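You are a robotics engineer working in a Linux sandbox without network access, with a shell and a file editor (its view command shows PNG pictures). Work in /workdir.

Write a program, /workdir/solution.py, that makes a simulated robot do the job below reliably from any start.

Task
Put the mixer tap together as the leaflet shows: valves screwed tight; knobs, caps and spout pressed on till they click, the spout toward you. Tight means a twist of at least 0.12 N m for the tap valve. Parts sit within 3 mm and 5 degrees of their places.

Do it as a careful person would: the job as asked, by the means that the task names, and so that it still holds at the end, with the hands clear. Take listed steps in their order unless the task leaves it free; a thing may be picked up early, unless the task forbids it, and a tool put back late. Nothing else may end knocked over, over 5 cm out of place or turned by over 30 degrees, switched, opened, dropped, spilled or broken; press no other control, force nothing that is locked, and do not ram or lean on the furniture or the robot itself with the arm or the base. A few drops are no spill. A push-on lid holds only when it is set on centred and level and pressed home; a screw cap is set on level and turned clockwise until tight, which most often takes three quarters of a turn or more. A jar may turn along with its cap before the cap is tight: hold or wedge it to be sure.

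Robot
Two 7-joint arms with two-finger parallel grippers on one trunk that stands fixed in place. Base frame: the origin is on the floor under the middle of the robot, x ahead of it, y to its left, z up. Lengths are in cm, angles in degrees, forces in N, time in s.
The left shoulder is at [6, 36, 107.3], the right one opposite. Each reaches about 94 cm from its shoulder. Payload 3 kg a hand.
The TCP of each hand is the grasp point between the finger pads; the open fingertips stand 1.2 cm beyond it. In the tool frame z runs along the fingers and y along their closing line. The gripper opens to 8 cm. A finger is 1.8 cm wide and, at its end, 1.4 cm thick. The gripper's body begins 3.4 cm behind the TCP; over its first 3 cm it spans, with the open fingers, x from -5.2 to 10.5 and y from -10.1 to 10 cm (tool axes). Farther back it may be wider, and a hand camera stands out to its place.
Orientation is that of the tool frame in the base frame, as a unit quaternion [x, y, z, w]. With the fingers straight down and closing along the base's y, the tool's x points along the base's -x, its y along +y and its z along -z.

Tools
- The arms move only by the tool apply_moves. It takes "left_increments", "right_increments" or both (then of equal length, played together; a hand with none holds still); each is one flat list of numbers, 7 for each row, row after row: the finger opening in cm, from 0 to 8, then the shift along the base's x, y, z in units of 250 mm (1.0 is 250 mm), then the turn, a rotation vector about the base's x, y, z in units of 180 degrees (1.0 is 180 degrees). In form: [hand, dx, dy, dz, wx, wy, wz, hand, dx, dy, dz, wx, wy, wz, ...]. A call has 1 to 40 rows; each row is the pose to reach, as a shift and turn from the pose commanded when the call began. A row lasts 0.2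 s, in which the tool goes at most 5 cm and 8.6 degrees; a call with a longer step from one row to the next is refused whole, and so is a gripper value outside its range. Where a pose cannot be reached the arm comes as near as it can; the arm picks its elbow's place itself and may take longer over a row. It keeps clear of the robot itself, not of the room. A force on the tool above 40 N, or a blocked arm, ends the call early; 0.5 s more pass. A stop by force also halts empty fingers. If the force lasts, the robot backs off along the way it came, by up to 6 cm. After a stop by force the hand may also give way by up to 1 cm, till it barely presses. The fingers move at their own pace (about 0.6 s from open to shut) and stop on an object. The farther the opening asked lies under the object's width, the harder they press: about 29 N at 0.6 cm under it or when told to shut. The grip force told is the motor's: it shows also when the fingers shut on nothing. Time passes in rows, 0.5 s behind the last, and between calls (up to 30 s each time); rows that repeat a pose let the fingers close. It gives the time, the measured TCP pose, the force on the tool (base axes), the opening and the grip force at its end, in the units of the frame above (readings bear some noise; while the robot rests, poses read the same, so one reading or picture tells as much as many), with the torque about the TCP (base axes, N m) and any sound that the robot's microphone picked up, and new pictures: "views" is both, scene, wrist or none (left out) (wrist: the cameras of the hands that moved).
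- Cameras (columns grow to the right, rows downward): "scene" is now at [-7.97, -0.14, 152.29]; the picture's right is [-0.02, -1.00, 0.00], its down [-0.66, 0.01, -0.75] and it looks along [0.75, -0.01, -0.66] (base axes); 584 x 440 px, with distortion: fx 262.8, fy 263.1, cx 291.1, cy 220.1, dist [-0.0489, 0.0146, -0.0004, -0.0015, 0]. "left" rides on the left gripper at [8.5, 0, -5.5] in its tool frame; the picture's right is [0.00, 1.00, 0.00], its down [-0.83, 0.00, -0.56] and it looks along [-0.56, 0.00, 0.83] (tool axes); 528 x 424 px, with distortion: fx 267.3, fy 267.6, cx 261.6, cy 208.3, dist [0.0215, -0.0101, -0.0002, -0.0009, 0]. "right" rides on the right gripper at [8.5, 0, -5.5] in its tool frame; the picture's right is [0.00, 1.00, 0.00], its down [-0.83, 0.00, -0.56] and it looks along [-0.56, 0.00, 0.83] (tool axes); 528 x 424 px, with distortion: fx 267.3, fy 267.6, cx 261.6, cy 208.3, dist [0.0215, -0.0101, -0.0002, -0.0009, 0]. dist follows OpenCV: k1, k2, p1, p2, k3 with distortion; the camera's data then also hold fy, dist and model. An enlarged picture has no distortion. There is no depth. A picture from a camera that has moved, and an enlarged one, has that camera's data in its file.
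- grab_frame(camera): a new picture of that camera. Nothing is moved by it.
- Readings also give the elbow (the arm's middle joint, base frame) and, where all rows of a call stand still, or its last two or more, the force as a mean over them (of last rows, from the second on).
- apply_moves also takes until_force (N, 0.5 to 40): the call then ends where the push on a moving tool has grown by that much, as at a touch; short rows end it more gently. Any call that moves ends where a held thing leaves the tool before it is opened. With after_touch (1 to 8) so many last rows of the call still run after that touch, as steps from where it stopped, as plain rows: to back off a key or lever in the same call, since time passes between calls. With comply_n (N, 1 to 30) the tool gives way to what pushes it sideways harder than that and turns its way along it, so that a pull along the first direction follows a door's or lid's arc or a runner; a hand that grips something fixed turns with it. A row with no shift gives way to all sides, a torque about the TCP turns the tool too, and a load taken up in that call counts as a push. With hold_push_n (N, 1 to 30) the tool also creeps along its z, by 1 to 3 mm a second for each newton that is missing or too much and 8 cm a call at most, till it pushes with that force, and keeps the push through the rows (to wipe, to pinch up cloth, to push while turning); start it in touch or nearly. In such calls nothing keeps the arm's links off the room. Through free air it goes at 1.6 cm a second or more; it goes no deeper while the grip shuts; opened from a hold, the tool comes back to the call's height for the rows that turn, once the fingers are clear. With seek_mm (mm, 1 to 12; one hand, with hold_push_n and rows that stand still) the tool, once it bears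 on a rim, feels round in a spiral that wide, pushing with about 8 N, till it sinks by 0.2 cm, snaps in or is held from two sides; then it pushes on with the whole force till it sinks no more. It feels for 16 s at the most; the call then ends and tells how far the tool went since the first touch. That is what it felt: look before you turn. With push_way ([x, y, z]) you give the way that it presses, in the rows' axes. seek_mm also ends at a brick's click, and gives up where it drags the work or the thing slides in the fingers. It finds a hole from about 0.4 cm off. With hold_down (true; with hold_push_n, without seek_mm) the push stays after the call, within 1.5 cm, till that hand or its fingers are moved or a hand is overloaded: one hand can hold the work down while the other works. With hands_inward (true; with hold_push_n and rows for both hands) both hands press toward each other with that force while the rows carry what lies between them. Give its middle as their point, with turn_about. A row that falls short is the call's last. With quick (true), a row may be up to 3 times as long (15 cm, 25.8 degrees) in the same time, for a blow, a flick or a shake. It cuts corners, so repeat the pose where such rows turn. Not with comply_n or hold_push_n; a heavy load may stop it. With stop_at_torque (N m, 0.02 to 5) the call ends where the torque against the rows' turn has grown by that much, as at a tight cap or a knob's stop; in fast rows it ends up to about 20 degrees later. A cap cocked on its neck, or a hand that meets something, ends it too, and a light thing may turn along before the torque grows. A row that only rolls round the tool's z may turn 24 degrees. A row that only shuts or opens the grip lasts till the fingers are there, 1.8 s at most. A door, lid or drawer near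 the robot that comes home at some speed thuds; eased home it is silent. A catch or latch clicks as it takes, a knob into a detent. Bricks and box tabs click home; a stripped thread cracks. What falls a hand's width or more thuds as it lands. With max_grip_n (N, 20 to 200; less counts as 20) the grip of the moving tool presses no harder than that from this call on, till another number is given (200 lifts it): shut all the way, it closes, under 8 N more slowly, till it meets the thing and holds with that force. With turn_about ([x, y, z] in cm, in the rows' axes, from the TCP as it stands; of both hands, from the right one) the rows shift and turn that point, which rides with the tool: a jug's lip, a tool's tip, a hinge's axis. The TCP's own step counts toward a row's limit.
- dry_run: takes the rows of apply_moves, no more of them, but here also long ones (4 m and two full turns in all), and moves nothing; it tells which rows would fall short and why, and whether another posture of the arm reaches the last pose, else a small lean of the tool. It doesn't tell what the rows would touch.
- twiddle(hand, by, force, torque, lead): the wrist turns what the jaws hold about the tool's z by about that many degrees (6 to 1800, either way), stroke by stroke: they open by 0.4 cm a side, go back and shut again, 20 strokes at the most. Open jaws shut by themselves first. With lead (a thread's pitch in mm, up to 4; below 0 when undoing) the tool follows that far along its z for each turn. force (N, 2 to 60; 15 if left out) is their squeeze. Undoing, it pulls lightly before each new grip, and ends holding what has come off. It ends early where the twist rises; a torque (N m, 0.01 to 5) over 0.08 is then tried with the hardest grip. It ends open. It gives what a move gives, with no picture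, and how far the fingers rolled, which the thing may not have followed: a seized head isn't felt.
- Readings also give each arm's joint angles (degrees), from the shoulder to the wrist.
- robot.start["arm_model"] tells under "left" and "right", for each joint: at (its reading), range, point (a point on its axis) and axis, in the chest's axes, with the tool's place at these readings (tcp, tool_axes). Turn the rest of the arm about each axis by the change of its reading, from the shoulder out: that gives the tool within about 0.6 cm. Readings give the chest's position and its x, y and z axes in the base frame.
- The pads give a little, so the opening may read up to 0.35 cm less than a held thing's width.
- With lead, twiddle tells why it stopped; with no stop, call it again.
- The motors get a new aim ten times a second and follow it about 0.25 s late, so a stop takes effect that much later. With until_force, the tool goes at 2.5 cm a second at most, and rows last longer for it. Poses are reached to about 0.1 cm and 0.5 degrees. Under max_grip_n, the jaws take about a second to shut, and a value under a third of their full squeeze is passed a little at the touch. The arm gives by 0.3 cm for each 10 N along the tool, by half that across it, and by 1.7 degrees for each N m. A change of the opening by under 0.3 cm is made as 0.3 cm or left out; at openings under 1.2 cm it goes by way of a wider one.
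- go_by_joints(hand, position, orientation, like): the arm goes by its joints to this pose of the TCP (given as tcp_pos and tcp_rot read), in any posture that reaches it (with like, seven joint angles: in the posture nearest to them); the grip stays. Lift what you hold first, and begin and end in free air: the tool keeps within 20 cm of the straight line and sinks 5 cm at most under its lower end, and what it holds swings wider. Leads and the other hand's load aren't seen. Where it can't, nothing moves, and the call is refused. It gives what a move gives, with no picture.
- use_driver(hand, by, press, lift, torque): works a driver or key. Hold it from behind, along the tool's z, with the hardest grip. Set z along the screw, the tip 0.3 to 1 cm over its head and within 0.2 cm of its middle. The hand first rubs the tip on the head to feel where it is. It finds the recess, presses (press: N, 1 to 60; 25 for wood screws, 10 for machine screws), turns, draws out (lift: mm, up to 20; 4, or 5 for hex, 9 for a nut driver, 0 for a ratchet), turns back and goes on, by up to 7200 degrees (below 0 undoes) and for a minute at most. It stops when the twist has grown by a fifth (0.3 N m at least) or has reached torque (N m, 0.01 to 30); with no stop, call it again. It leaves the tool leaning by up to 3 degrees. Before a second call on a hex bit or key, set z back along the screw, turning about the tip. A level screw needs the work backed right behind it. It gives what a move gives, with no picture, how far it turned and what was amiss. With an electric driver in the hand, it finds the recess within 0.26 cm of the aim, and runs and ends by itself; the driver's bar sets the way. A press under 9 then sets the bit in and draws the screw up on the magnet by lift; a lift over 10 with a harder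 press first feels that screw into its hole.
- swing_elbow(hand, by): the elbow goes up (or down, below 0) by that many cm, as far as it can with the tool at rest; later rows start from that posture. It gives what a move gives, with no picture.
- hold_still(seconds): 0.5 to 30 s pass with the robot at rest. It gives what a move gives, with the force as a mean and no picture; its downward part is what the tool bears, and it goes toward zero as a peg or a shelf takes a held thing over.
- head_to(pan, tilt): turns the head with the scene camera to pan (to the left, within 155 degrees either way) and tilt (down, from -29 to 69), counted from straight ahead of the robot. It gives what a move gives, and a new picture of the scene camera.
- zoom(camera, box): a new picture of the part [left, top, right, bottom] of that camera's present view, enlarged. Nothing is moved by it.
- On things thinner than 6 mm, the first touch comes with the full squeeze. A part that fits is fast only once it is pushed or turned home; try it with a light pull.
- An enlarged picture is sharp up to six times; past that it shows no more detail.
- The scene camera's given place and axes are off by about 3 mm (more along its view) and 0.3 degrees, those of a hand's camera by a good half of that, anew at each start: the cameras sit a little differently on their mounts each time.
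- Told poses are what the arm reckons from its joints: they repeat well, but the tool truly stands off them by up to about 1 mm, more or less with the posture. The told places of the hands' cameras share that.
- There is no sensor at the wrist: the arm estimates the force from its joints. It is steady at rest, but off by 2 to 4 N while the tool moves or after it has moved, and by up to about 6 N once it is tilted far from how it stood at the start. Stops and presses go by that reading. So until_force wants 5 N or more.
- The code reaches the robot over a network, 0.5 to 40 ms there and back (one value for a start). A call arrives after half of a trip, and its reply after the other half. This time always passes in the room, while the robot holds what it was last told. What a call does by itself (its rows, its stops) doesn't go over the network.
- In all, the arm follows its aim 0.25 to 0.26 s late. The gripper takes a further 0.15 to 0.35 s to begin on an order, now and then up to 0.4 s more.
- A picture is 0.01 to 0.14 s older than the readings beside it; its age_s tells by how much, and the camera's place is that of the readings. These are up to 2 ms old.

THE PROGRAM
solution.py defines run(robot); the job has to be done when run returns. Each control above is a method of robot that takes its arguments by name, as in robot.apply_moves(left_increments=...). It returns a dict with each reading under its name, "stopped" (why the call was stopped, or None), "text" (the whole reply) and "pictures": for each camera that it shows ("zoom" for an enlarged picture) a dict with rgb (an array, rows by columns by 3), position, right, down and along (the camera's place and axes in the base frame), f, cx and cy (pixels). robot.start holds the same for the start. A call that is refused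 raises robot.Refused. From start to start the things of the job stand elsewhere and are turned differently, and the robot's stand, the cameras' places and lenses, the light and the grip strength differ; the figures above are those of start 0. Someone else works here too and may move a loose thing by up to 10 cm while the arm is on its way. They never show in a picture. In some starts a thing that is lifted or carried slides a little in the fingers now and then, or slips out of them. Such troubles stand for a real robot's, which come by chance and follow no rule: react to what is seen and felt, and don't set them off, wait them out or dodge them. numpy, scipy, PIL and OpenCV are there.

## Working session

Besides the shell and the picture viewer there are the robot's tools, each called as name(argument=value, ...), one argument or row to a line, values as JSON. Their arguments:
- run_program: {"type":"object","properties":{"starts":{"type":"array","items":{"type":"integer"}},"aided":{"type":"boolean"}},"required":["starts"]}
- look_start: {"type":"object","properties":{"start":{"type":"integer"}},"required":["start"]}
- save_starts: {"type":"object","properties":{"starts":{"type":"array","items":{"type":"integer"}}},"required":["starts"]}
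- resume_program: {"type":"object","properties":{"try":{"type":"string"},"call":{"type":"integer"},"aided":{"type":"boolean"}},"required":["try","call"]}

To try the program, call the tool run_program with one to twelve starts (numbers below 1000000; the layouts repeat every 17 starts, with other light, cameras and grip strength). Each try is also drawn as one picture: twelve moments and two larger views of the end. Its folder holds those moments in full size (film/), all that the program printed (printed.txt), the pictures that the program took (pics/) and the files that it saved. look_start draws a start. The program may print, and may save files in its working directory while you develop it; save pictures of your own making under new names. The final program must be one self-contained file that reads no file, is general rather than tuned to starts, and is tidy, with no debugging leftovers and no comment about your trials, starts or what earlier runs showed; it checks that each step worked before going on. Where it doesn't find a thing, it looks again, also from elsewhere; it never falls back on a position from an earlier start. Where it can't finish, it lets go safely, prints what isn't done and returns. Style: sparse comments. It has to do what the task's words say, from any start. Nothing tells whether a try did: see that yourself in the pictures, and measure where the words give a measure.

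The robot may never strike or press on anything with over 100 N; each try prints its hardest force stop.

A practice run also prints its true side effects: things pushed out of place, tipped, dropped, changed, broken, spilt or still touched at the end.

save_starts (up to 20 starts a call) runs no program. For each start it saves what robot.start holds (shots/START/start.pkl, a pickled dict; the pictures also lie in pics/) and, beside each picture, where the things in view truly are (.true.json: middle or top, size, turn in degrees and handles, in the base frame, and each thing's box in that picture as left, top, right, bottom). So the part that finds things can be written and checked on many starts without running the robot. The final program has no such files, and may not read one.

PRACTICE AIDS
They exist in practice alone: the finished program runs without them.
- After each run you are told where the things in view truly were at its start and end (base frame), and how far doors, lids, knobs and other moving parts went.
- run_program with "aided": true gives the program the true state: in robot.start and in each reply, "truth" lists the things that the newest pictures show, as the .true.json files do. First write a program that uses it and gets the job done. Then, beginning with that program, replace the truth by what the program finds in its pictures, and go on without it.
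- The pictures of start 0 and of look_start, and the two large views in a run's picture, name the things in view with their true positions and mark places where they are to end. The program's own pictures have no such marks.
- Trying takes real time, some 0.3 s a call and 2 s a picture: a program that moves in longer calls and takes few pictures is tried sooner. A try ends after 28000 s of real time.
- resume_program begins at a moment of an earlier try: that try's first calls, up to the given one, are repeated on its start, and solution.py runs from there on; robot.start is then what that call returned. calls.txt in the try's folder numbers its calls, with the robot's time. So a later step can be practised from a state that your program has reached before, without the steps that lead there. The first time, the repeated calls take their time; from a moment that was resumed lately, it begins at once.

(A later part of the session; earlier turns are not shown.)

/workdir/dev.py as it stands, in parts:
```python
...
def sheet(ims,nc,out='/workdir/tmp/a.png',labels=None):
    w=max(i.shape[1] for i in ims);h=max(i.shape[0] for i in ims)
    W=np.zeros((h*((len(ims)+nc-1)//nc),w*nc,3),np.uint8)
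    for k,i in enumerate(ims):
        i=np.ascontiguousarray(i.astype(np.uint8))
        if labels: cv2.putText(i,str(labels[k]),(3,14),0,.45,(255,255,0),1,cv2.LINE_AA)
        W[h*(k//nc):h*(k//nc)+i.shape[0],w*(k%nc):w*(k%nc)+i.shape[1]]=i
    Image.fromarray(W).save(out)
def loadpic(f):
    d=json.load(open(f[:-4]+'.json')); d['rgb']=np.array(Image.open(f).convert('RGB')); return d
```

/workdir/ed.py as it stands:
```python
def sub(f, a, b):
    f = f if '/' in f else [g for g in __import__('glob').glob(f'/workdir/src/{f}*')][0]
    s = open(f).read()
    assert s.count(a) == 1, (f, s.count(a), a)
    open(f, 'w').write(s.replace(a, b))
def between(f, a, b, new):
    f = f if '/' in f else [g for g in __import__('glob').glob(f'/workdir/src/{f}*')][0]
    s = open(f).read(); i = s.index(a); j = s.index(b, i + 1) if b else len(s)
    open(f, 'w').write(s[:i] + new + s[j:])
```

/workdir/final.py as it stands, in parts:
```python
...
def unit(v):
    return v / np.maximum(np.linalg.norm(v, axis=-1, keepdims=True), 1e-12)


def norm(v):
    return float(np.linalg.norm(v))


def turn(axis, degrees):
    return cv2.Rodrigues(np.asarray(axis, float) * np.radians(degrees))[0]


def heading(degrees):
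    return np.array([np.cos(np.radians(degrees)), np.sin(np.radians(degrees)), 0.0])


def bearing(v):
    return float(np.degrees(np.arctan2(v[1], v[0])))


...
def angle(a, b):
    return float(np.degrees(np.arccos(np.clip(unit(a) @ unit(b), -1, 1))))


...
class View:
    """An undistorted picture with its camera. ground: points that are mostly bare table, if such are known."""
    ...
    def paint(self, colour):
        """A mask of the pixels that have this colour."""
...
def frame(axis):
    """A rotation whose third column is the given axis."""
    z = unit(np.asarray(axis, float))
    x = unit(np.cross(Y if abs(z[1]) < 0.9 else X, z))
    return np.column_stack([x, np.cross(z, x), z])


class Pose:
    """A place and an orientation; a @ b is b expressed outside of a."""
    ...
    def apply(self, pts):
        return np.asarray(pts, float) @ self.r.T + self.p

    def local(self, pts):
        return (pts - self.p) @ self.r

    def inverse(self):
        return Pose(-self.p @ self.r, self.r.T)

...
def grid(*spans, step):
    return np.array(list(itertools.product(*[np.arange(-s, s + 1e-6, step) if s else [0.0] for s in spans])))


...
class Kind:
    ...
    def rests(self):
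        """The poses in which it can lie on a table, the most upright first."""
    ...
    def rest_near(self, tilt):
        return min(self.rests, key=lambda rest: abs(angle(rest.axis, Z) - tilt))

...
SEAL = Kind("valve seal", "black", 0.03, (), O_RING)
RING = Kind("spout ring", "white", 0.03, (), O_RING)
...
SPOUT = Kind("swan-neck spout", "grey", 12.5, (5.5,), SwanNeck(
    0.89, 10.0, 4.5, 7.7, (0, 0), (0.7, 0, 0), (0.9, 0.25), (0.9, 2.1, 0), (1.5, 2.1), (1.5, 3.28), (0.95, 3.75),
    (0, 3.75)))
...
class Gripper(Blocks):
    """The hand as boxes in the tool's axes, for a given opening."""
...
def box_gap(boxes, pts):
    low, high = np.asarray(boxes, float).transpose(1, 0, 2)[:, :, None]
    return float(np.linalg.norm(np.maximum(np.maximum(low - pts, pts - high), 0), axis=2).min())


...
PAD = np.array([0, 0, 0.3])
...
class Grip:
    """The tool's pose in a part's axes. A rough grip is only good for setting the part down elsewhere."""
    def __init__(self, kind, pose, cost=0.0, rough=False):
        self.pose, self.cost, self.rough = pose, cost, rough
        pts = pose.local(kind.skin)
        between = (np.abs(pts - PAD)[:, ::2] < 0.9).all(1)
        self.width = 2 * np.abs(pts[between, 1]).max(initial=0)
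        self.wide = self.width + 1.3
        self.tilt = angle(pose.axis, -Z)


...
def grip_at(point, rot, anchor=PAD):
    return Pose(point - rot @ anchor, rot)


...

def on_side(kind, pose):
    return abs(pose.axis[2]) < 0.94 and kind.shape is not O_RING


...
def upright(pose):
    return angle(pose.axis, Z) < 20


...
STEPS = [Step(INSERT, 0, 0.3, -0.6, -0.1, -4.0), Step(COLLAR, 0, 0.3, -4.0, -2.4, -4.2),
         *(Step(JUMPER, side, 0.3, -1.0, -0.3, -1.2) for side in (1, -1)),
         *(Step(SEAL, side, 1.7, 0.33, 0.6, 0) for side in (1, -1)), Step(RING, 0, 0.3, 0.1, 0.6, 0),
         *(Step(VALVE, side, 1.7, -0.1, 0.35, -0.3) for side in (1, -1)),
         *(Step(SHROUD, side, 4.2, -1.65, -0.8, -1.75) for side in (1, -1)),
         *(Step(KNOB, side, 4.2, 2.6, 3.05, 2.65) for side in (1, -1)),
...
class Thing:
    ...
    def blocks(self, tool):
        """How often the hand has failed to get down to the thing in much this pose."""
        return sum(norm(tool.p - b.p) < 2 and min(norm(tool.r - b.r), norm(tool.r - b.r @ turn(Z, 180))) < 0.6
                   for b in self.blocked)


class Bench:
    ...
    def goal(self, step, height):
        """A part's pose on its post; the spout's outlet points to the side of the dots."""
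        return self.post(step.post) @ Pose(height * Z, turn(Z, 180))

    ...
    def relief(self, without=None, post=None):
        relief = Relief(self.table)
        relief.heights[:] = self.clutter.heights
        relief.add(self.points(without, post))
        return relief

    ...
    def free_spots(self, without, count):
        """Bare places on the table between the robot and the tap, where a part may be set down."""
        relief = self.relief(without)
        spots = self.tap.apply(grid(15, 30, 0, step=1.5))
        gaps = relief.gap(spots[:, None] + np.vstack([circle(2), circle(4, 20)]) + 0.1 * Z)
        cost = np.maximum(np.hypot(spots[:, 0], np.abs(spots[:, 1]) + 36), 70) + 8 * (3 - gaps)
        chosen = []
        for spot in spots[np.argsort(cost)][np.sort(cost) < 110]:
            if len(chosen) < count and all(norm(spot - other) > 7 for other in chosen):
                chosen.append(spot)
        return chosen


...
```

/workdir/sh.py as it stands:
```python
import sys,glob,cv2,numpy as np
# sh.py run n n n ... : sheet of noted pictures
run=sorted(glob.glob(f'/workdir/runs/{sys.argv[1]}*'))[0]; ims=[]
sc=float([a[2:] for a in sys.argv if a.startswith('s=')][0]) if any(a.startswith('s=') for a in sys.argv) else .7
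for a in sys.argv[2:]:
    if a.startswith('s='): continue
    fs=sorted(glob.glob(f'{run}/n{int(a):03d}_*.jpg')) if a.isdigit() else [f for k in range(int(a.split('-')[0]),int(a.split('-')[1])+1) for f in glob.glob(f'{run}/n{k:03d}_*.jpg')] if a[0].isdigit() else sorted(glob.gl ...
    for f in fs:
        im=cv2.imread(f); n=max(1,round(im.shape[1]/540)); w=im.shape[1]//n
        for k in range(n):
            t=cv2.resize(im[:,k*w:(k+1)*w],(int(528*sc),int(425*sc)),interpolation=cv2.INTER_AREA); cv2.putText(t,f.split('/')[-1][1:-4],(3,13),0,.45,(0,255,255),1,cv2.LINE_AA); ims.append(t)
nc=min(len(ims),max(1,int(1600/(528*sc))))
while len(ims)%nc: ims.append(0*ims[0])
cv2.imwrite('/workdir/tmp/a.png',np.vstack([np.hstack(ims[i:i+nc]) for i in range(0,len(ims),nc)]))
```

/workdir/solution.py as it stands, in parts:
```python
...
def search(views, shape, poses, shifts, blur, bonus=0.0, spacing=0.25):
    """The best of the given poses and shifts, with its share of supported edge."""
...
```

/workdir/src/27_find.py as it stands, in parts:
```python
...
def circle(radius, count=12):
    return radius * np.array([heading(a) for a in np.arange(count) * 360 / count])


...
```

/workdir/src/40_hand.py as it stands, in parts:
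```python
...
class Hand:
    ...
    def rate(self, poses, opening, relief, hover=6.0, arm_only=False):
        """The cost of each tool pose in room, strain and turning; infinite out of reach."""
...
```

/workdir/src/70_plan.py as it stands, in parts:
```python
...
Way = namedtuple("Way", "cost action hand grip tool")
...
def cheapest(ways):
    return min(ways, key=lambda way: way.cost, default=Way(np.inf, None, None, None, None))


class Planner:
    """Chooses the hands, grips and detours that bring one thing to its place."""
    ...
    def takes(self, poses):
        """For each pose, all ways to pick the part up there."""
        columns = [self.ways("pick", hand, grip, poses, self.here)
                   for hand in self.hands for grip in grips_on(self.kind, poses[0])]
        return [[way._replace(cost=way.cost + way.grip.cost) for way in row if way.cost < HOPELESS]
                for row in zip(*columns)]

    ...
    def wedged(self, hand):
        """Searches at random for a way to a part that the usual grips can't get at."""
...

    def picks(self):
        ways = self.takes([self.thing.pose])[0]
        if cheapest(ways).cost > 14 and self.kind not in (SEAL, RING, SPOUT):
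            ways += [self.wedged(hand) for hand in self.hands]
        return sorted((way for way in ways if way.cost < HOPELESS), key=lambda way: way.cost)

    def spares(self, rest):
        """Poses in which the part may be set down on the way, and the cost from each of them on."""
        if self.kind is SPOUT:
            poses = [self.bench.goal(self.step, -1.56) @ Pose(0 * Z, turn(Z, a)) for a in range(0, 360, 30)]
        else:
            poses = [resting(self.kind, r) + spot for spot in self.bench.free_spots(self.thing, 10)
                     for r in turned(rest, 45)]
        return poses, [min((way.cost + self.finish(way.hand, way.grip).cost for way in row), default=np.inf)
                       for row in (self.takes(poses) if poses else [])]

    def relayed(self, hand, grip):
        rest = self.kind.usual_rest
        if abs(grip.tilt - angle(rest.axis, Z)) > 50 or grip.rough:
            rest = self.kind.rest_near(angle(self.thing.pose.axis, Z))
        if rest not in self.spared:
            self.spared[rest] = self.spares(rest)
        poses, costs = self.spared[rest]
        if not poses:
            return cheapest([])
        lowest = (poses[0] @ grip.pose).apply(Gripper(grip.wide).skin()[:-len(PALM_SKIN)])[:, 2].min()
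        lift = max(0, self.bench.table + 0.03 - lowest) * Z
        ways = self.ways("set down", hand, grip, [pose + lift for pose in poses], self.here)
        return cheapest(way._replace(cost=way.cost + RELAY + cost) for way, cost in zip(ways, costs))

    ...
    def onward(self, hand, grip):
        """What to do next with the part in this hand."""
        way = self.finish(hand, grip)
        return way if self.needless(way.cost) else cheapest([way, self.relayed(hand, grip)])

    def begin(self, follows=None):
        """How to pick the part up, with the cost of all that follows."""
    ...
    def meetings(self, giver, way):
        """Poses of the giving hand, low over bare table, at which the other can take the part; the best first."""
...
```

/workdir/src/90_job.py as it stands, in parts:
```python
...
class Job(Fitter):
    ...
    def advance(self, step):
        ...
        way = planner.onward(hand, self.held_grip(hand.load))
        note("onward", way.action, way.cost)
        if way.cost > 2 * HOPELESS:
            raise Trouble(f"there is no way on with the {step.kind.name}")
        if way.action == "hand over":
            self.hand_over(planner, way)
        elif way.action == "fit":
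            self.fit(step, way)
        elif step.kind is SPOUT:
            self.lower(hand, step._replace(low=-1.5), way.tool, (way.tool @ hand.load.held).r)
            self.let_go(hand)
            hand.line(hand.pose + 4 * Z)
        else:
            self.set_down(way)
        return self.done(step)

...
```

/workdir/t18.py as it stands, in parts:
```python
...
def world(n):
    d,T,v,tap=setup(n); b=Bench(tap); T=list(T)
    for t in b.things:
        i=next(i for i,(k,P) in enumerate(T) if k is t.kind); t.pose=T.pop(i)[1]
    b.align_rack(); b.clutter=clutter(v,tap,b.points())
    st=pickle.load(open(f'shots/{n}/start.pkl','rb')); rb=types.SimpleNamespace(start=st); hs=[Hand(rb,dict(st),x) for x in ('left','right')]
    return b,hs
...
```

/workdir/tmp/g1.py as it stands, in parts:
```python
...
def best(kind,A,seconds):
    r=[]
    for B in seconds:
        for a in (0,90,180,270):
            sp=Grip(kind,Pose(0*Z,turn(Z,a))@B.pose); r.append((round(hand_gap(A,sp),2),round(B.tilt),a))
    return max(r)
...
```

```bash
cd /workdir && python an.py 049 | cut -c1-170; ls runs/049_start50 | tail -25; tail -30 runs/049_start50/notes.txt | cut -c1-220
```

```text
049_start50 eck spout inf None q=[1, 0] mb=756 t=1630 real=3059 cpu=1781
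  123 replan 0.25 0.37
  223 mark 0.27 [0.02 0.01 -0.]
  236 event left apply_moves stopped in row 3 (left hand): it sank and bears again, or is held from two sides ['the left tool went since the first touch
  263 event left apply_moves stopped in row 5 (left hand): the held thing left the tool [63.28 34.38 82.81] 0.26
  264 travel ['stopped in row 5 (left hand): the held thing left the tool'] [-12.73 16.80 -8.43] [1.4 26.4 0.3 122. -0.2 31.8 74.7]
  265 TROUBLE the red index cap slipped out of the hand
  270 fallen red index cap 0.47 [57.95 32.15 74.79] 180.0 TRUE d[0.05 -0.05 -0.09] tilt 180
  332 event left apply_moves stopped in row 6 (left hand): the held thing left the tool ['heard: thud', 'stopped in row 6 (left hand): the held thing le
  333 travel ['heard: thud', 'stopped in row 6 (left hand): the held thing left the tool'] [0.95 0.13 -0.07] [17.1 40.9 5.1 70.4 -5.3 67.8 28.2]
  334 TROUBLE the swan-neck spout slipped out of the hand
  337 after swan-neck spout 0.14 0.13 [0.01 0.07 -1.94] [-0.00 0.01 1.] TRUE d[7.04 -1.68 -11.28] tilt 91
  345 fallen swan-neck spout 0.04 [83.59 22.04 83.46] 15.51 TRUE d[-5.06 -13.73 -5.14] tilt 91
  349 fallen swan-neck spout 0.17 [68.04 52.71 75.07] 93.18 TRUE d[10.54 -44.55 3.32] tilt 91
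  353 fallen swan-neck spout 0.15 [71.43 50.40 75.29] 93.0 TRUE d[7.45 -42.1 3.11] tilt 91
  356 fallen swan-neck spout 0.17 [77.40 9.48 80.92] 93.0 TRUE d[1.11 -1.21 -2.52] tilt 91
  358 fallen swan-neck spout 0.30 [78.69 8.53 78.30] 91.74 TRUE d[-0.15 -0.27 0.19] tilt 91
  360 plan swan-neck spout inf None t=1630
  361 TROUBLE the swan-neck spout can't be got at
  362 plan swan-neck spout inf None t=1630
  363 TROUBLE the swan-neck spout can't be got at
  364 plan swan-neck spout inf None t=1630
  365 TROUBLE the swan-neck spout can't be got at
  366 plan swan-neck spout inf None t=1630
  367 TROUBLE the swan-neck spout can't be got at
  368 plan swan-neck spout inf None t=1630
  369 TROUBLE the swan-neck spout can't be got at
049_start51 eft', 0.0, False) q=[-1, -6] mb=627 t=1094 real=1188 cpu=257
  42 aside tap valve 42.28
  47 replan 0.37 0.5
  50 aside tap valve 43.09
  125 event left apply_moves stopped in row 1 (left hand): the force on the tool passed its limit at 40 N  [61.06 10.99 75.26] 3.6
049_start52 'left', 0.0, False) q=[0, -3] mb=664 t=966 real=1035 cpu=195
  153 plan tap valve 30.93 ('left', 115.39, True) t=542
  204 in ["stopped in row 17 (right hand): UNTIL"] [0.05 0.06 -1.26] -1.65 [-0.5 -0.6 0.8] TRUE d[-0.06 0.03 -0.45] tilt 1
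  245 in [] [-0.01 -0.05 5.39] 5.25 [-0.6 -2. 1.8] TRUE d[0.04 0.34 0.24] tilt 1
  271 sight swan-neck spout 0.56 [51.43 -11.32 75.10] [0.15 -0.07 0.00] [0.02 -0.02 0.99] TRUE d[-0.03 0.14 0.35] tilt 2
  274 rack 0.21 0.46
049_start53 'left', 0.0, False) q=[0, 6] mb=570 t=1002 real=1027 cpu=206
  39 aside tap valve 32.46
  51 aside blue index cap 18.25
  213 event left apply_moves stopped in row 3 (left hand): it sank and bears again, or is held from two sides ['the left tool went since the first touch
  264 rack 0.2 0.46
049_start54 ight', 0.0, False) q=[0, 30] mb=567 t=1028 real=1096 cpu=216
  41 aside tap valve 35.74
  55 aside red index cap 13.58
  169 plan tap valve 25.40 ('right', 108.0, False) t=620
  218 in ["stopped in row 18 (left hand): UNTIL"] [-0.00 0.01 -1.57] -1.65 [-2.7 0.3 -0.9] TRUE d[-0.02 0.05 -0.11] tilt 0
  244 mark 0.19 [-0.07 -0.14 -0.]
  247 event right apply_moves stopped in row 3 (right hand): it sank and bears again, or is held from two sides ['the right tool went since the first to
  290 rack 0.19 0.50
049_start56 left', 0.0, False) q=[0, -7] mb=558 t=1134 real=1244 cpu=248
  43 aside tap valve 34.90
  54 aside tap knob 21.42
n289_held.jpg
n290_mark.jpg
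n295_after.jpg
n300_sight.jpg
n304_held.jpg
n305_mark.jpg
n308_after.jpg
n315_sight.jpg
n318_rack.jpg
n320_held.jpg
n321_mark.jpg
n328_sight.jpg
n335_hunt.jpg
n336_hunt.jpg
n337_after.jpg
n345_fallen.jpg
n349_fallen.jpg
n353_fallen.jpg
n354_hunt.jpg
n356_fallen.jpg
n358_fallen.jpg
notes.txt
pics
printed.txt
solution.py
342 flown [13. 32.  0. 72. -3. 66. 14.]
343 fly left True 3.0 [ -13.   40.   38.   67.  -25.   67. -177.] [  6.  48.   1.  47.  10.  82. -74.]
344 flown [  4.  48.   6.  47.   6.  81. -73.]
345 fallen swan-neck spout 0.046 [83.591 22.045 83.463] 15.511 TRUE d[ -5.06 -13.73  -5.14] tilt 91
346 maybe swan-neck spout 0.21 [69.642 49.552 75.329] [-0.194  0.98  -0.052]
347 fly left True 3.0 [ 18.  20. -35.  92.  12.  73.  61.] [-13.  17.  -0.  91.  -1.  71. -92.]
348 flown [-10.  17.  -3.  91.  -0.  72. -93.]
349 fallen swan-neck spout 0.171 [68.04  52.719 75.073] 93.183 TRUE d[ 10.54 -44.55   3.32] tilt 91
350 maybe swan-neck spout 0.204 [70.111 54.146 75.327] [-0.416 -0.908 -0.052]
351 fly left True 3.0 [  8.  22. -28.  87.  12.  75.  58.] [-16.  20.  -0.  87.  -1.  73. -96.]
352 flown [-16.  20.  -1.  86.  -1.  73. -96.]
353 fallen swan-neck spout 0.159 [71.438 50.406 75.293] 93.0 TRUE d[  7.45 -42.1    3.11] tilt 91
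354 hunt [79.015 10.955 73.994] ['swan-neck spout']
355 maybe swan-neck spout 0.226 [81.848 12.064 82.713] [-0.013  0.035  0.999]
356 fallen swan-neck spout 0.173 [77.405  9.486 80.925] 93.0 TRUE d[ 1.11 -1.21 -2.52] tilt 91
357 maybe swan-neck spout 0.22 [80.218  8.106 78.325] [ 0.017 -0.998 -0.052]
358 fallen swan-neck spout 0.304 [78.694  8.538 78.301] 91.743 TRUE d[-0.15 -0.27  0.19] tilt 91
359 found swan-neck spout 0.304 [74.834 16.204 75.894] [ 0.786 -0.618 -0.03 ]
360 plan swan-neck spout inf None q=[1, 0] mb=756 t=1630 real=3057 cpu=1780
361 TROUBLE the swan-neck spout can't be got at
362 plan swan-neck spout inf None q=[1, 0] mb=756 t=1630 real=3058 cpu=1780
363 TROUBLE the swan-neck spout can't be got at
364 plan swan-neck spout inf None q=[1, 0] mb=756 t=1630 real=3058 cpu=1780
365 TROUBLE the swan-neck spout can't be got at
366 plan swan-neck spout inf None q=[1, 0] mb=756 t=1630 real=3059 cpu=1781
367 TROUBLE the swan-neck spout can't be got at
368 plan swan-neck spout inf None q=[1, 0] mb=756 t=1630 real=3059 cpu=1781
369 TROUBLE the swan-neck spout can't be got at
370 fly left True 3.0 [ 20.  51.   2.  41.  -2.  89. -59.] [-35. -30.  -0. 142.   0.  67.   0.]
371 flown [-34. -30.  -1. 142.  -0.  67.   0.]
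```

View /workdir/runs/049_start50/film.png

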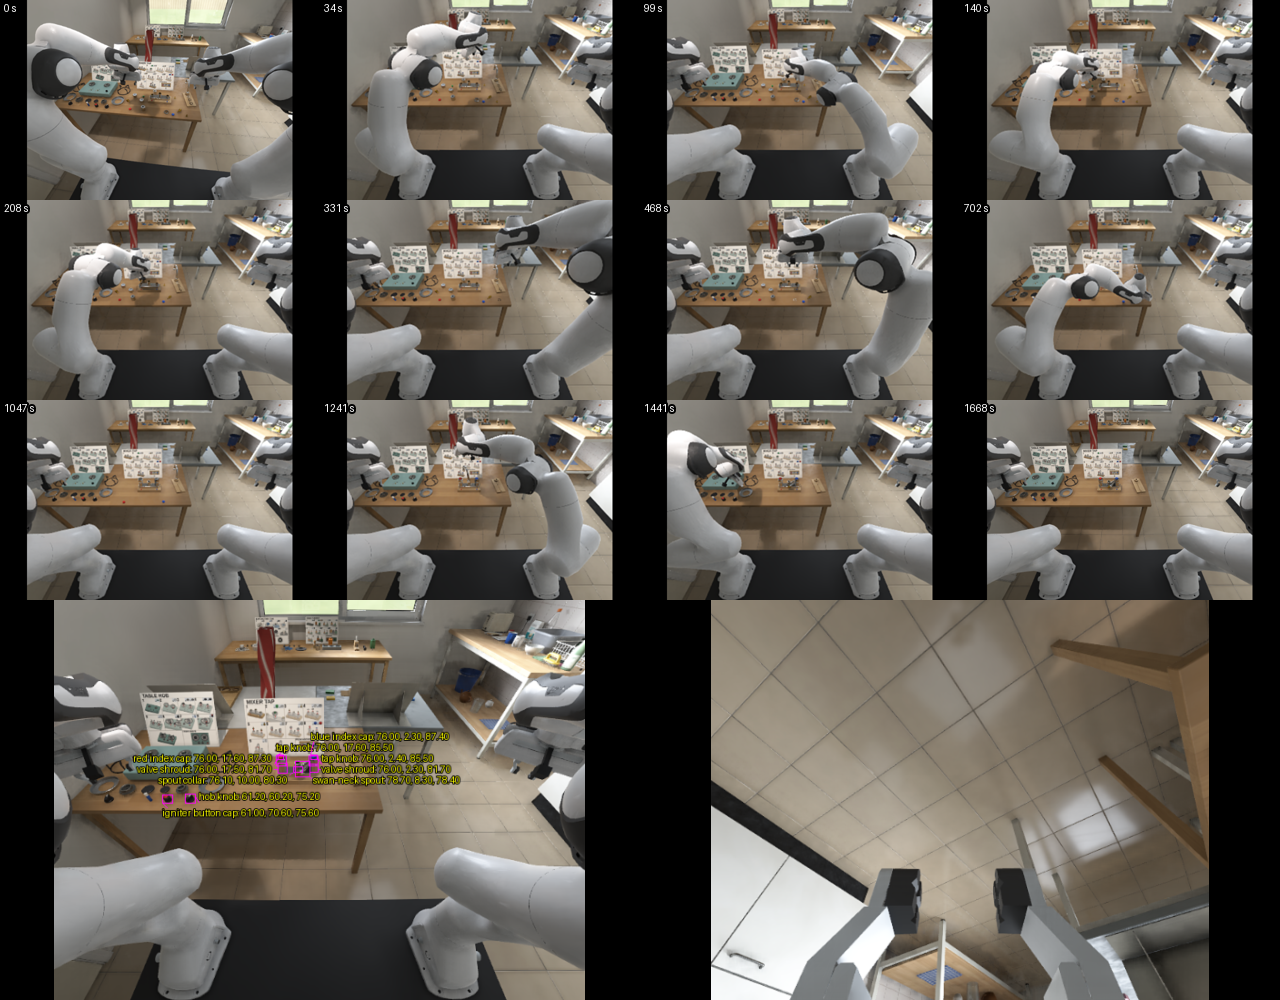

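```bash
cd /workdir && sed -n 312,337p runs/049_start50/notes.txt | cut -c1-260; python sh.py 049_start50 320 321 328 337 358 s=.5
```

```text
312 flown [-33. -30.  -1. 142.  -1.  68.   1.]
313 fly right True 3.0 [-158.   46.  134.  140.  -32.   77.   29.] [12. 49.  0. 51.  1. 58.  0.]
314 flown [12. 49.  1. 51. -0. 57.  1.]
315 sight swan-neck spout 0.519 [ 87.742 -18.26   75.204] [ 0.29  -0.07   0.004] [0.027 0.006 1.   ] TRUE d[-0.23  0.04  0.22] tilt 2
316 down [-0.043 -0.02  -0.046] 3.0 [-1.2  0.4 -0.4] False
317 grip 1.77 1.958 37.1
318 rack 0.091 0.494
319 onward set down 8.702
320 held swan-neck spout 1.77 [ 5.794  0.    11.222] 0.555 [ 5.854  0.059 11.218] [-0.43  -0.003 -0.903] 0.613 [ 5.882  0.071 10.986] [-0.427 -0.006 -0.904] TRUE d[-0.29  0.01  0.31] tilt 1 x [-0.785 -0.454 -0.421]
321 mark 0.509 [ 0.059 -0.011 -0.009]
322 in [] [ 0.011  0.025 -1.585] -1.5 [-0.6  0.8 -3.2] TRUE d[-0.28 -0.05  0.23] tilt 1
323 plan swan-neck spout 0.699 ('left', 0.0, False) q=[-1, 4] mb=556 t=1237 real=1318 cpu=301
324 fly right True 3.0 [31. 45.  5. 56. -6. 54.  5.] [-34. -30.   0. 142.  -0.  67.   0.]
325 flown [-34. -30.  -0. 142.   0.  67.   1.]
326 fly left True 3.0 [-33. -30.  -1. 142.  -1.  68.   1.] [20. 42. -0. 54. -0. 84. 50.]
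327 flown [19. 42.  2. 53. -1. 84. 51.]
328 sight swan-neck spout 0.45 [76.048  9.988 82.27 ] [-0.051  0.028 -0.007] [0.019 0.014 1.   ] TRUE d[-0.    0.03  0.03] tilt 2
329 down [ 0.041  0.016 -0.062] 3.0 [-1.5 -0.9  1.7] False
330 grip 1.77 1.958 36.9
331 onward fit 0.707
332 event left apply_moves stopped in row 6 (left hand): the held thing left the tool; the commanded pose is now the measured one ['heard: thud', 'stopped in row 6 (left hand): the held thing left the tool; the commanded pose is now the measured one'] [76.23  
333 travel ['heard: thud', 'stopped in row 6 (left hand): the held thing left the tool; the commanded pose is now the measured one'] [ 0.95   0.13  -0.074] [17.1 40.9  5.1 70.4 -5.3 67.8 28.2]
334 TROUBLE the swan-neck spout slipped out of the hand
335 hunt [79.015 10.955 73.994] ['swan-neck spout']
336 hunt [75.026  2.949 73.994] ['swan-neck spout']
337 after swan-neck spout 0.143 0.132 [ 0.012  0.079 -1.946] [-0.003  0.01   1.   ] TRUE d[  7.04  -1.68 -11.28] tilt 91
```

View /workdir/tmp/a.png

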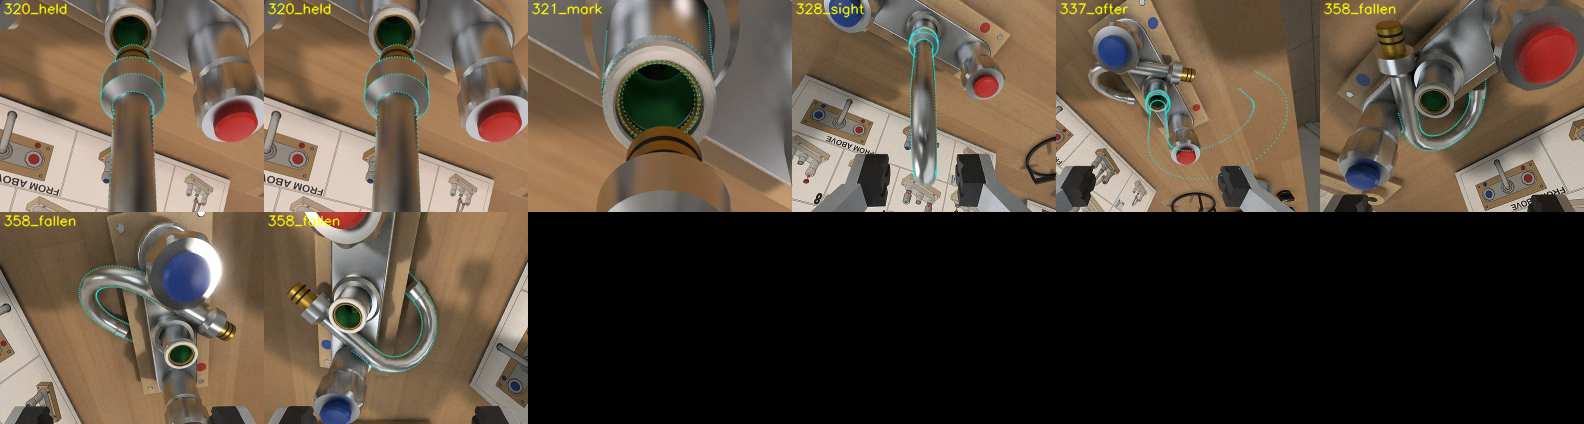

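```bash
cd /workdir && cat > tmp/sl.py <<'EOF'
import glob,re,os
n=0;ns=0;picks=0;out=[]
for run in sorted(glob.glob('runs/0[2-4]*')):
    try: L=open(run+'/notes.txt').read().split('\n')
    except: continue
    if 'x' in '' : continue
    src=open(run+'/solution.py').read()
    if src.count('def run(')>1: continue
    n+=1
    P=open(run+'/printed.txt').read() if os.path.exists(run+'/printed.txt') else ''
    s=[re.search(r'the (.*) slipped',l).group(1).split()[-1] for l in L if 'TROUBLE' in l and 'slipped' in l]
    rows=[re.search(r'row (\d+)',l).group(1) for l in L if ' event ' in l and 'left the tool' in l]
    g=sum(' grip ' in l for l in L)
    if s: ns+=1; picks+=g; print(run[5:],g,s,rows,'OK' if 'is assembled' in P else 'FAIL')
print(n,ns,picks)
EOF
python tmp/sl.py; ls x*.py; cat x7.py | head -60; cat t18.py | head -50
```

```text
028_start21 16 ['seal'] ['3', '5', '8'] FAIL
031_start22 22 ['valve'] ['3'] OK
031_start23 20 ['valve'] ['22'] FAIL
035_start12 21 ['valve', 'seal'] ['10', '16'] OK
035_start14 19 ['valve'] ['28'] OK
035_start21 21 ['valve', 'valve'] ['3', '5'] OK
035_start7 23 ['valve', 'valve', 'knob'] ['9', '3', '5'] OK
036_start27 17 ['valve'] ['15'] OK
039_start36 20 ['valve'] ['11'] OK
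039_start39 23 ['valve', 'knob'] ['5', '3'] OK
048_start48 19 ['knob'] ['3'] OK
048_start49 21 ['valve', 'seal', 'knob'] ['6', '10', '5'] OK
048_start61 19 ['seal'] ['6'] OK
049_start50 21 ['cap', 'spout'] ['5', '6'] FAIL
48 14 282
x1.py
x10.py
x2.py
x3.py
x4.py
x5.py
x6.py
x7.py
x8.py
x9.py
import pickle
def truth_of(job, kind, near):
    T = [t for t in job.robot.grab_frame(camera="scene")['truth'] if t['name'] == kind.name]
    return min(T, key=lambda t: norm(np.array(t['centre']) - near)) if T else None
def run(robot):
    job = Job(robot); rng = np.random.default_rng(int(abs(robot.start['left_tcp_pos'][1]) * 100))
    for hand in job.hands:
        hand.calibrate(); hand.grip = 8.0
    job.park(*job.hands); job.find_bench(); b = job.bench; out = []
    for thing in [b.things[i] for i in (0, 1, 2, 9, 10, 11, 12, 13, 14, 15)]:
        try:
            for _ in range(3):
                if job.holder(): break
                way = cheapest(job.planner(thing).picks())
                if way.hand is None or way.cost > 20: break
                job.pick(thing, way)
            hand = job.holder()
            if not hand: continue
            spots = b.free_spots(thing, 6); h = 20 if thing.kind is SPOUT else 11
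            tools = [Pose(s + h * Z, turn(Z, a) @ turn(Y, t) @ DOWN) for s in spots for a in range(-90, 91, 30) for t in (rng.uniform(30, 85),)]
            cost = hand.rate(tools, 8, b.relief(), 0) + rng.uniform(0, 1, len(tools))
            job.go(hand, tools[cost.argmin()]); p0 = (hand.pose @ thing.held).apply(thing.kind.middle)
            hand.jaws(hand.opening + 1.5); hand.jaws(hand.grip); hand.load = thing.held = thing.pose = None
            job.park(hand)
            t = truth_of(job, thing.kind, p0)
            note("dropped", thing.kind.name, p0, t)
            if t is None: continue
            c = np.array(t['centre'], float); views = []
            b.clutter.add(c + grid(2.2, 2.2, 2, step=0.25))
            for slant, ways in ((0, range(0, 360, 30)), (30, range(0, 360, 30))):
                v = job.lookout(c, 11 if thing.kind is SPOUT else 4, slant, ways=ways)
                if v:
                    views.append(dict(rgb=v.rgb.astype(np.uint8), position=v.pos, right=v.axes[0], down=v.axes[1], along=v.axes[2], f=v.f, cx=v.c[0], cy=v.c[1]))
                    note("view", thing.kind.name, pics=[(v,)])
            out.append((thing.kind.name, t, views, b.table))
            pickle.dump(out, open('drops.pkl', 'wb'))
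        except (Trouble, robot.Refused) as e:
            note("TROUBLE", e); job.recover()
from t16 import *
import types
note=lambda *a,**k:None
def world(n):
    d,T,v,tap=setup(n); b=Bench(tap); T=list(T)
    for t in b.things:
        i=next(i for i,(k,P) in enumerate(T) if k is t.kind); t.pose=T.pop(i)[1]
    b.align_rack(); b.clutter=clutter(v,tap,b.points())
    st=pickle.load(open(f'shots/{n}/start.pkl','rb')); rb=types.SimpleNamespace(start=st); hs=[Hand(rb,dict(st),x) for x in ('left','right')]
    return b,hs
if __name__=='__main__':
  for n in [int(a) for a in sys.argv[1:]]:
    b,hs=world(n); out=[]; t0=time.time()
    for s in STEPS:
        c=[(Planner(b,hs,s,t),t) for t in b.things if t.kind is s.kind and t.loose]; c=[(p.begin(),p,t) for p,t in c]; w,p,t=min(c,key=lambda x:x[0].cost)
        txt=f'{s.kind.name.split()[-1][:4]}:{w.cost:.0f}'
        if w.hand:
            o=p.onward(w.hand,w.grip); txt+=f'{w.hand.name[0]}{w.grip.tilt:.0f}'+{'fit':'','hand over':'H','set down':'R',None:'?'}[o.action]
            if o.action=='hand over':
                t.held=w.grip.pose.inverse(); w.hand.load=t; m=p.meetings(w.hand,o); w.hand.load=None; t.held=None; txt+=f'{len(m)}'
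        out.append(txt); t.step=s; t.pose=b.goal(s,s.home)
    print(n,' '.join(out),round(time.time()-t0),flush=True)
```

```bash
cd /workdir && cat t16.py | head -40; cat t24.py | head -50; cat dev.py; tail -5 runs/049_start50/calls.txt | cut -c1-200; ls runs/049_start50 | head; nproc; free -g | head -2
```

```text
from t12 import *
import os
def setup(n):
    d=pickle.load(open(f'sv/{n}.pkl','rb')); T=true_things(d['truth']); v=panorama(d['scene'])
    f=f'tmp/tap{n}.pkl'
    if os.path.exists(f): p,r,sh=pickle.load(open(f,'rb')); tap=Pose(p,r)
    else:
        tap=find_tap(v); tap=Pose(v.on_level(v.project(tap.p+6*Z),80)-6*Z,tap.r); _,seen=refine([v],TAP,tap,[3,3,0,0,0,3],reaches=(4,3,2))
        H=[View(d[h][0]) for h in ('left','right')]
        _,tap=search(H,TAP,[seen],grid(1.5,1.5,0,step=.1),.1); s,tap=refine(H,TAP,tap,[3,3,0,0,0,3],reaches=(3,2)); sh=tap.p-seen.p
        pickle.dump((tap.p,tap.r,sh),open(f,'wb'))
    v.pos=v.pos+sh; v.screens=[(tap,TAP)]
    return d,T,v,tap
if __name__=='__main__':
  for n in [int(a) for a in sys.argv[1:]] or range(17):
    d,T,v,tap=setup(n); t0=time.time(); spots=tap.apply(grid(22,44,0,step=.39)); out=[]; FF={k:find_parts(v,k,[spots]) for k in dict.fromkeys(KIT)}; ALL=sum(FF.values(),[])
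    for k in dict.fromkeys(KIT):
        F=FF[k]; tr=[P for kk,P in T if kk is k]; s=k.name.split()[-1][:4]+':'
        hit=set()
        for sc,P in F:
            e=[norm(P.p-Q.p) for Q in tr]; i=int(np.argmin(e))
            if e[i]<1: s+=f' {sc:.2f}'+(f'(e{e[i]:.1f})' if e[i]>.45 else '')+(f'(a{angle(P.r[:,0],tr[i].r[:,0]):.0f})' if k is SPOUT else ''); hit.add(i)
            elif sc>.3 and not any(sc<s2 and norm((P.p-P2.p)[:2])<4 for s2,P2 in ALL):
                near=[kk.name.split()[-1][:3] for kk,Q in T if norm((Q.p-P.p)[:2])<3.5]; s+=f' F{sc:.2f}{near[0] if near else tap.local(P.p)[:2].round().astype(int)}'
        s+=' MISS'*(len(tr)-len(hit)); out.append(s)
    print(n,'|'.join(out),round(time.time()-t0),flush=True)
from t18 import *
n,si=int(sys.argv[1]),int(sys.argv[2]); b,hs=world(n); s=STEPS[si]
for st in STEPS[:si]:
    t=next(t for t in b.things if t.kind is st.kind and t.loose); t.step=st; t.pose=b.goal(st,st.home)
t=next(t for t in b.things if t.kind is s.kind and t.loose)
for o in b.things:
    if o.loose and o is not t and o.kind is not SPOUT: o.pose=None
print(n,s.kind.name,'tap',b.tap.p,bearing(b.tap.r[:,0])); t0=time.time(); rel=b.relief(t)
for x in (16,13,10,7.5,4,0,-4,-7.5,-10):
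    row=''
    for y in range(21,-22,-3):
        t.pose=t.kind.usual_rest+b.tap.apply([x,y,0])
        if rel.gap((t.pose.apply(t.kind.skin)+.2*Z)[None])[0]<.5: row+='  -'; continue
        c=cheapest(Planner(b,hs,s,t).picks()).cost; row+='%3d'%c if c<90 else '  #'
    print('%5.1f'%x,row,flush=True)
print(time.time()-t0)
import glob,pickle,json,sys,time
for _f in sorted(glob.glob('/workdir/src/*.py')): exec(compile(open(_f).read(),_f,'exec'))
from PIL import Image
np.set_printoptions(precision=3,suppress=True,linewidth=170)
def overlay(v,pts,sc=1,col=(0,255,255),im=None):
    if im is None: im=np.ascontiguousarray(cv2.resize(v.rgb,None,fx=sc,fy=sc,interpolation=cv2.INTER_CUBIC).clip(0,255).astype(np.uint8))
    for u in v.project(pts):
        u=(u+.5)*sc-.5
        if abs(u).max()<5000: cv2.circle(im,(int(u[0]*8),int(u[1]*8)),5,col,-1,cv2.LINE_AA,3)
    return im
def sheet(ims,nc,out='/workdir/tmp/a.png',labels=None):
    w=max(i.shape[1] for i in ims);h=max(i.shape[0] for i in ims)
    W=np.zeros((h*((len(ims)+nc-1)//nc),w*nc,3),np.uint8)
    for k,i in enumerate(ims):
        i=np.ascontiguousarray(i.astype(np.uint8))
        if labels: cv2.putText(i,str(labels[k]),(3,14),0,.45,(255,255,0),1,cv2.LINE_AA)
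        W[h*(k//nc):h*(k//nc)+i.shape[0],w*(k%nc):w*(k%nc)+i.shape[1]]=i
    Image.fromarray(W).save(out)
def loadpic(f):
    d=json.load(open(f[:-4]+'.json')); d['rgb']=np.array(Image.open(f).convert('RGB')); return d
571 1630.4 s apply_moves
572 1630.5 s zoom
573 1662.3 s apply_moves
574 1666.0 s go_by_joints
575 1667.6 s apply_moves
calls.txt
film
film.png
n001_mount.jpg
n002_mount.jpg
n013_tap.jpg
n036_clutter.jpg
n037_survey.jpg
n047_sight.jpg
n051_held.jpg
2
               total        used        free      shared  buff/cache   available
Mem:               3           0           3           0           0           3
```

```bash
cd /workdir && cp -r src tmp/src_049 && cat > tmp/e1.py <<'EOF'
import sys; sys.path.insert(0,'/workdir')
from ed import *
sub('50', "between = (np.abs(pts - PAD)[:, ::2] < 0.9).all(1)", "between = (np.abs(pts - PAD) < [0.9, 4, 0.9]).all(1)")
sub('50', """def on_side(kind, pose):""", """def tube_grips(down):
    \"\"\"Tool poses, in the spout's axes, across any part of its tube and roughly along a direction.\"\"\"
    pts, tangents = SPOUT.shape.spine
    places, tools = [(2.7 * Z, Z), *zip(pts[5::6], tangents[5::6])], []
    for (point, tangent), roll, lean in itertools.product(places, range(0, 360, 15), range(-45, 46, 15)):
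        y = frame(tangent) @ heading(roll)
        z = turn(y, lean) @ unit(down - y * (down @ y))
        if z @ down > 0.65:
            tools.append(grip_at(point, np.column_stack([np.cross(y, z), y, z]), 0.5 * Z))
    return tools


def on_side(kind, pose):""")
sub('70', """    def picks(self):
        ways = self.takes([self.thing.pose])[0]
        if cheapest(ways).cost > 14 and self.kind not in (SEAL, RING, SPOUT):
            ways += [self.wedged(hand) for hand in self.hands]
""", """    def tangled(self, hand):
        \"\"\"Rough ways to take a fallen spout wherever its tube is free.\"\"\"
        pose, ways = self.thing.pose, []
        grips = tube_grips(-pose.r[2])
        cost = np.concatenate([hand.rate([pose @ g for g in part], 3.2, self.here) for part in np.array_split(grips, 12)])
        cost += [4 + norm(g.p - SPOUT.middle) / 2 + angle((pose @ g).axis, -Z) / 15 for g in grips]
        for i in np.argsort(cost)[:200]:
            grip, tool = Grip(SPOUT, grips[i], rough=True), pose @ grips[i]
            gap = box_gap([*Gripper(grip.wide).fingers, *Gripper.PALM], grip.pose.local(SPOUT.skin))
            if len(ways) < 8 and gap > 0.4:
                ways.append(Way(cost[i] + 20 * self.thing.blocks(tool), "pick", hand, grip, tool))
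        return ways

    def picks(self):
        ways = self.takes([self.thing.pose])[0]
        if cheapest(ways).cost > 14 and self.kind not in (SEAL, RING, SPOUT):
            ways += [self.wedged(hand) for hand in self.hands]
        if self.kind is SPOUT and not upright(self.thing.pose):
            ways += [way for hand in self.hands for way in self.tangled(hand)]
""")
sub('70', """        if self.kind is SPOUT:
            poses = [self.bench.goal""", """        if rest is None:
            poses = [self.bench.goal""")
sub('70', """        rest = self.kind.usual_rest
        if abs(grip.tilt - angle(rest.axis, Z)) > 50 or grip.rough:
            rest = self.kind.rest_near(angle(self.thing.pose.axis, Z))
""", """        rest, pose = self.kind.usual_rest, self.thing.pose
        if self.kind is SPOUT:
            rest = max(SPOUT.rests, key=lambda r: r.r[2] @ pose.r[2]) if grip.rough or grip.tilt > 85 else None
        elif abs(grip.tilt - angle(rest.axis, Z)) > 50 or grip.rough:
            rest = self.kind.rest_near(angle(pose.axis, Z))
""")
between('60', "        relief = self.relief(without)\n        spots = self.tap", "        chosen = []", """        relief, reach = self.relief(without), max(4, without.kind.size)
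        spots = self.tap.apply(grid(19 - reach, 34 - reach, 0, step=1.5))
        gaps = relief.gap(spots[:, None] + np.vstack([circle(r, 20) for r in np.arange(reach, 1, -2)]) + 0.1 * Z)
        cost = np.maximum(np.hypot(spots[:, 0], np.abs(spots[:, 1]) + 36), 70) + 8 * (3 - gaps) + 50 * (gaps < 0)
""")
sub('90', "        elif step.kind is SPOUT:", "        elif step.kind is SPOUT and upright(way.tool @ hand.load.held):")
EOF
python tmp/e1.py; cat > t26.py <<'EOF'
from t18 import *
# fallen spout plans: t26.py N
n=int(sys.argv[1]); b,hs=world(n); s=STEPS[-1]
for st in STEPS[:-1]:
    t=next(t for t in b.things if t.kind is st.kind and t.loose); t.step=st; t.pose=b.goal(st,st.home)
t=b.things[-1]
print(n,'tap',b.tap.p,bearing(b.tap.r[:,0]),SPOUT.size,[b.tap.local(p).round(0) for p in b.free_spots(t,10)])
def show(name,pose):
    t.pose=pose; t0=time.time(); p=Planner(b,hs,s,t); w=p.begin(); txt=f'{name} {w.cost:.0f}'
    if w.hand:
        o=p.onward(w.hand,w.grip); txt+=f' {w.hand.name} tilt{w.grip.tilt:.0f} rough={w.grip.rough} at {w.grip.pose.p.round(1)} {o.action} {o.cost:.0f}'
        if o.action=='hand over':
            t.held=w.grip.pose.inverse(); w.hand.load=t; m=p.meetings(w.hand,o); w.hand.load=None; t.held=None; txt+=f' m{len(m)}'
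    print(txt,round(time.time()-t0),flush=True)
ax=unit(np.array([.786,-.618,-.03])); mid=np.array([2.69,-1.47,4.3]); foot=np.array([-1.17,6.2,1.9])
z=ax; best=None
for a in range(0,360,2):
    r=frame(ax)@turn(Z,a); 
    for f in (np.array([-5.2,0.6,7.0]),):
        e=norm(f+r@SPOUT.middle-mid)
        if best is None or e<best[0]: best=e,Pose(f,r)
print(best[0]); show('on tap',b.tap@best[1])
for xy,a in (((-13,0),90),((-12,-18),0),((0,22),200),((11,0),90),((11,0),-90)):
    show(f'{xy}{a}',Pose(b.tap.apply([*xy,0]),b.tap.r@turn(Z,a))@SPOUT.rests[0])
EOF
timeout 550 python t26.py 16
```

```text
16 tap [75.942 10.213 74.   ] -0.17500495235038643 9.287250669600773 [array([-10.,  23.,   0.]), array([-2., 23.,  0.])]
0.4372521652835679
on tap inf 4
(-13, 0)90 inf 13
(-12, -18)0 13 right tilt90 rough=False at [-0.   0.5  5.5] hand over 13 m13 7
(0, 22)200 inf 11
(11, 0)90 inf 2
(11, 0)-90 inf 2
```

```bash
cd /workdir && ls runs/049_start50/pics | tail -44 | tr '\n' ' '; grep -c . runs/049_start50/calls.txt; grep -n zoom runs/049_start50/calls.txt | tail -60 | tr '\n' ' ' | cut -c1-1500; python -c "
import json;print(json.load(open(sorted(__import__('glob').glob('runs/049_start50/pics/*.json'))[-1])))"
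```

```text
574_zoom.json 574_zoom.png 575_zoom.json 575_zoom.png 576_zoom.json 576_zoom.png 577_zoom.json 577_zoom.png 578_zoom.json 578_zoom.png 579_zoom.json 579_zoom.png 582_zoom.json 582_zoom.png 585_zoom.json 585_zoom.png 589_zoom.json 589_zoom.png 592_zoom.json 592_zoom.png 594_zoom.json 594_zoom.png 598_zoom.json 598_zoom.png 600_zoom.json 600_zoom.png 602_zoom.json 602_zoom.png 606_zoom.json 606_zoom.png 609_zoom.json 609_zoom.png 611_zoom.json 611_zoom.png 613_zoom.json 613_zoom.png 616_zoom.json 616_zoom.png 618_zoom.json 618_zoom.png 621_zoom.json 621_zoom.png 624_zoom.json 624_zoom.png 575
327:327 873.1 s zoom 328:328 873.5 s zoom 334:334 883.1 s zoom 336:336 887.0 s zoom 343:343 900.3 s zoom 344:344 900.8 s zoom 350:350 910.5 s zoom 352:352 916.2 s zoom 359:359 927.6 s zoom 360:360 928.0 s zoom 369:369 946.9 s zoom 372:372 956.4 s zoom 379:379 970.3 s zoom 380:380 970.6 s zoom 388:388 984.2 s zoom 392:392 993.4 s zoom 402:402 1010.8 s zoom 406:406 1019.3 s zoom 408:408 1022.4 s zoom 411:411 1029.4 s zoom 417:417 1056.0 s zoom 425:425 1075.6 s zoom 430:430 1085.1 s zoom 440:440 1107.3 s zoom 441:441 1107.5 s zoom 453:453 1125.5 s zoom 457:457 1134.2 s zoom 464:464 1146.1 s zoom 465:465 1146.3 s zoom 475:475 1157.9 s zoom 482:482 1191.0 s zoom 489:489 1207.4 s zoom 492:492 1228.7 s zoom 493:493 1229.4 s zoom 505:505 1253.1 s zoom 516:516 1282.8 s zoom 518:518 1315.0 s zoom 520:520 1347.9 s zoom 525:525 1356.2 s zoom 526:526 1356.2 s zoom 527:527 1356.2 s zoom 528:528 1356.3 s zoom 529:529 1356.3 s zoom 530:530 1356.3 s zoom 533:533 1392.6 s zoom 536:536 1400.8 s zoom 540:540 1407.9 s zoom 542:542 1441.4 s zoom 544:544 1447.0 s zoom 548:548 1456.4 s zoom 550:550 1490.0 s zoom 552:552 1494.3 s zoom 556:556 1503.9 s zoom 558:558 1538.1 s zoom 560:560 1572.0 s zoom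 562:562 1577.5 s zoom 565:565 1584.7 s zoom 567:567 1617.4 s zoom 569:569 1623.0 s zoom 572:572 1630.5 s zoom 
{'position': [78.57, 17.32, 99.39], 'right': [0.9847, 0.1742, 0.0008], 'down': [0.1457, -0.8258, 0.5448], 'along': [0.0956, -0.5363, -0.8386], 'f': 410.4, 'cx': 266.9, 'cy': 281.0, 'age_s': 0.041}
```

```bash
cd /workdir && cat > tmp/v.py <<'EOF'
import sys; sys.path.insert(0,'/workdir')
from dev import *
ims=[]
for n in (568,570,613,618,621,624):
    try: v=View(loadpic(f'runs/049_start50/pics/{n}_zoom.png'))
    except Exception as e: print(n,e); continue
    im=v.rgb.copy(); m=v.paint('brass')>0; c=cv2.findContours(m.astype(np.uint8),cv2.RETR_LIST,cv2.CHAIN_APPROX_NONE)[0]
    im=np.ascontiguousarray(im.astype(np.uint8)); cv2.drawContours(im,c,-1,(0,255,255),1); ims.append(im); print(n,v.pos,v.rgb.shape)
sheet(ims,3)
EOF
python tmp/v.py; ls runs/049_start50/pics/*png | tail -32 | head -12
```

```text
568 [Errno 2] No such file or directory: 'runs/049_start50/pics/568_zoom.json'
570 [Errno 2] No such file or directory: 'runs/049_start50/pics/570_zoom.json'
613 [ 81.03   7.42 105.2 ] (425, 528, 3)
618 [69.9  16.92 97.06] (425, 528, 3)
621 [78.61 -1.09 99.39] (425, 528, 3)
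624 [78.57 17.32 99.39] (425, 528, 3)
runs/049_start50/pics/521_zoom.png
runs/049_start50/pics/529_zoom.png
runs/049_start50/pics/536_zoom.png
runs/049_start50/pics/539_zoom.png
runs/049_start50/pics/540_zoom.png
runs/049_start50/pics/553_zoom.png
runs/049_start50/pics/564_zoom.png
runs/049_start50/pics/567_zoom.png
runs/049_start50/pics/569_zoom.png
runs/049_start50/pics/573_scene.png
runs/049_start50/pics/574_zoom.png
runs/049_start50/pics/575_zoom.png
```

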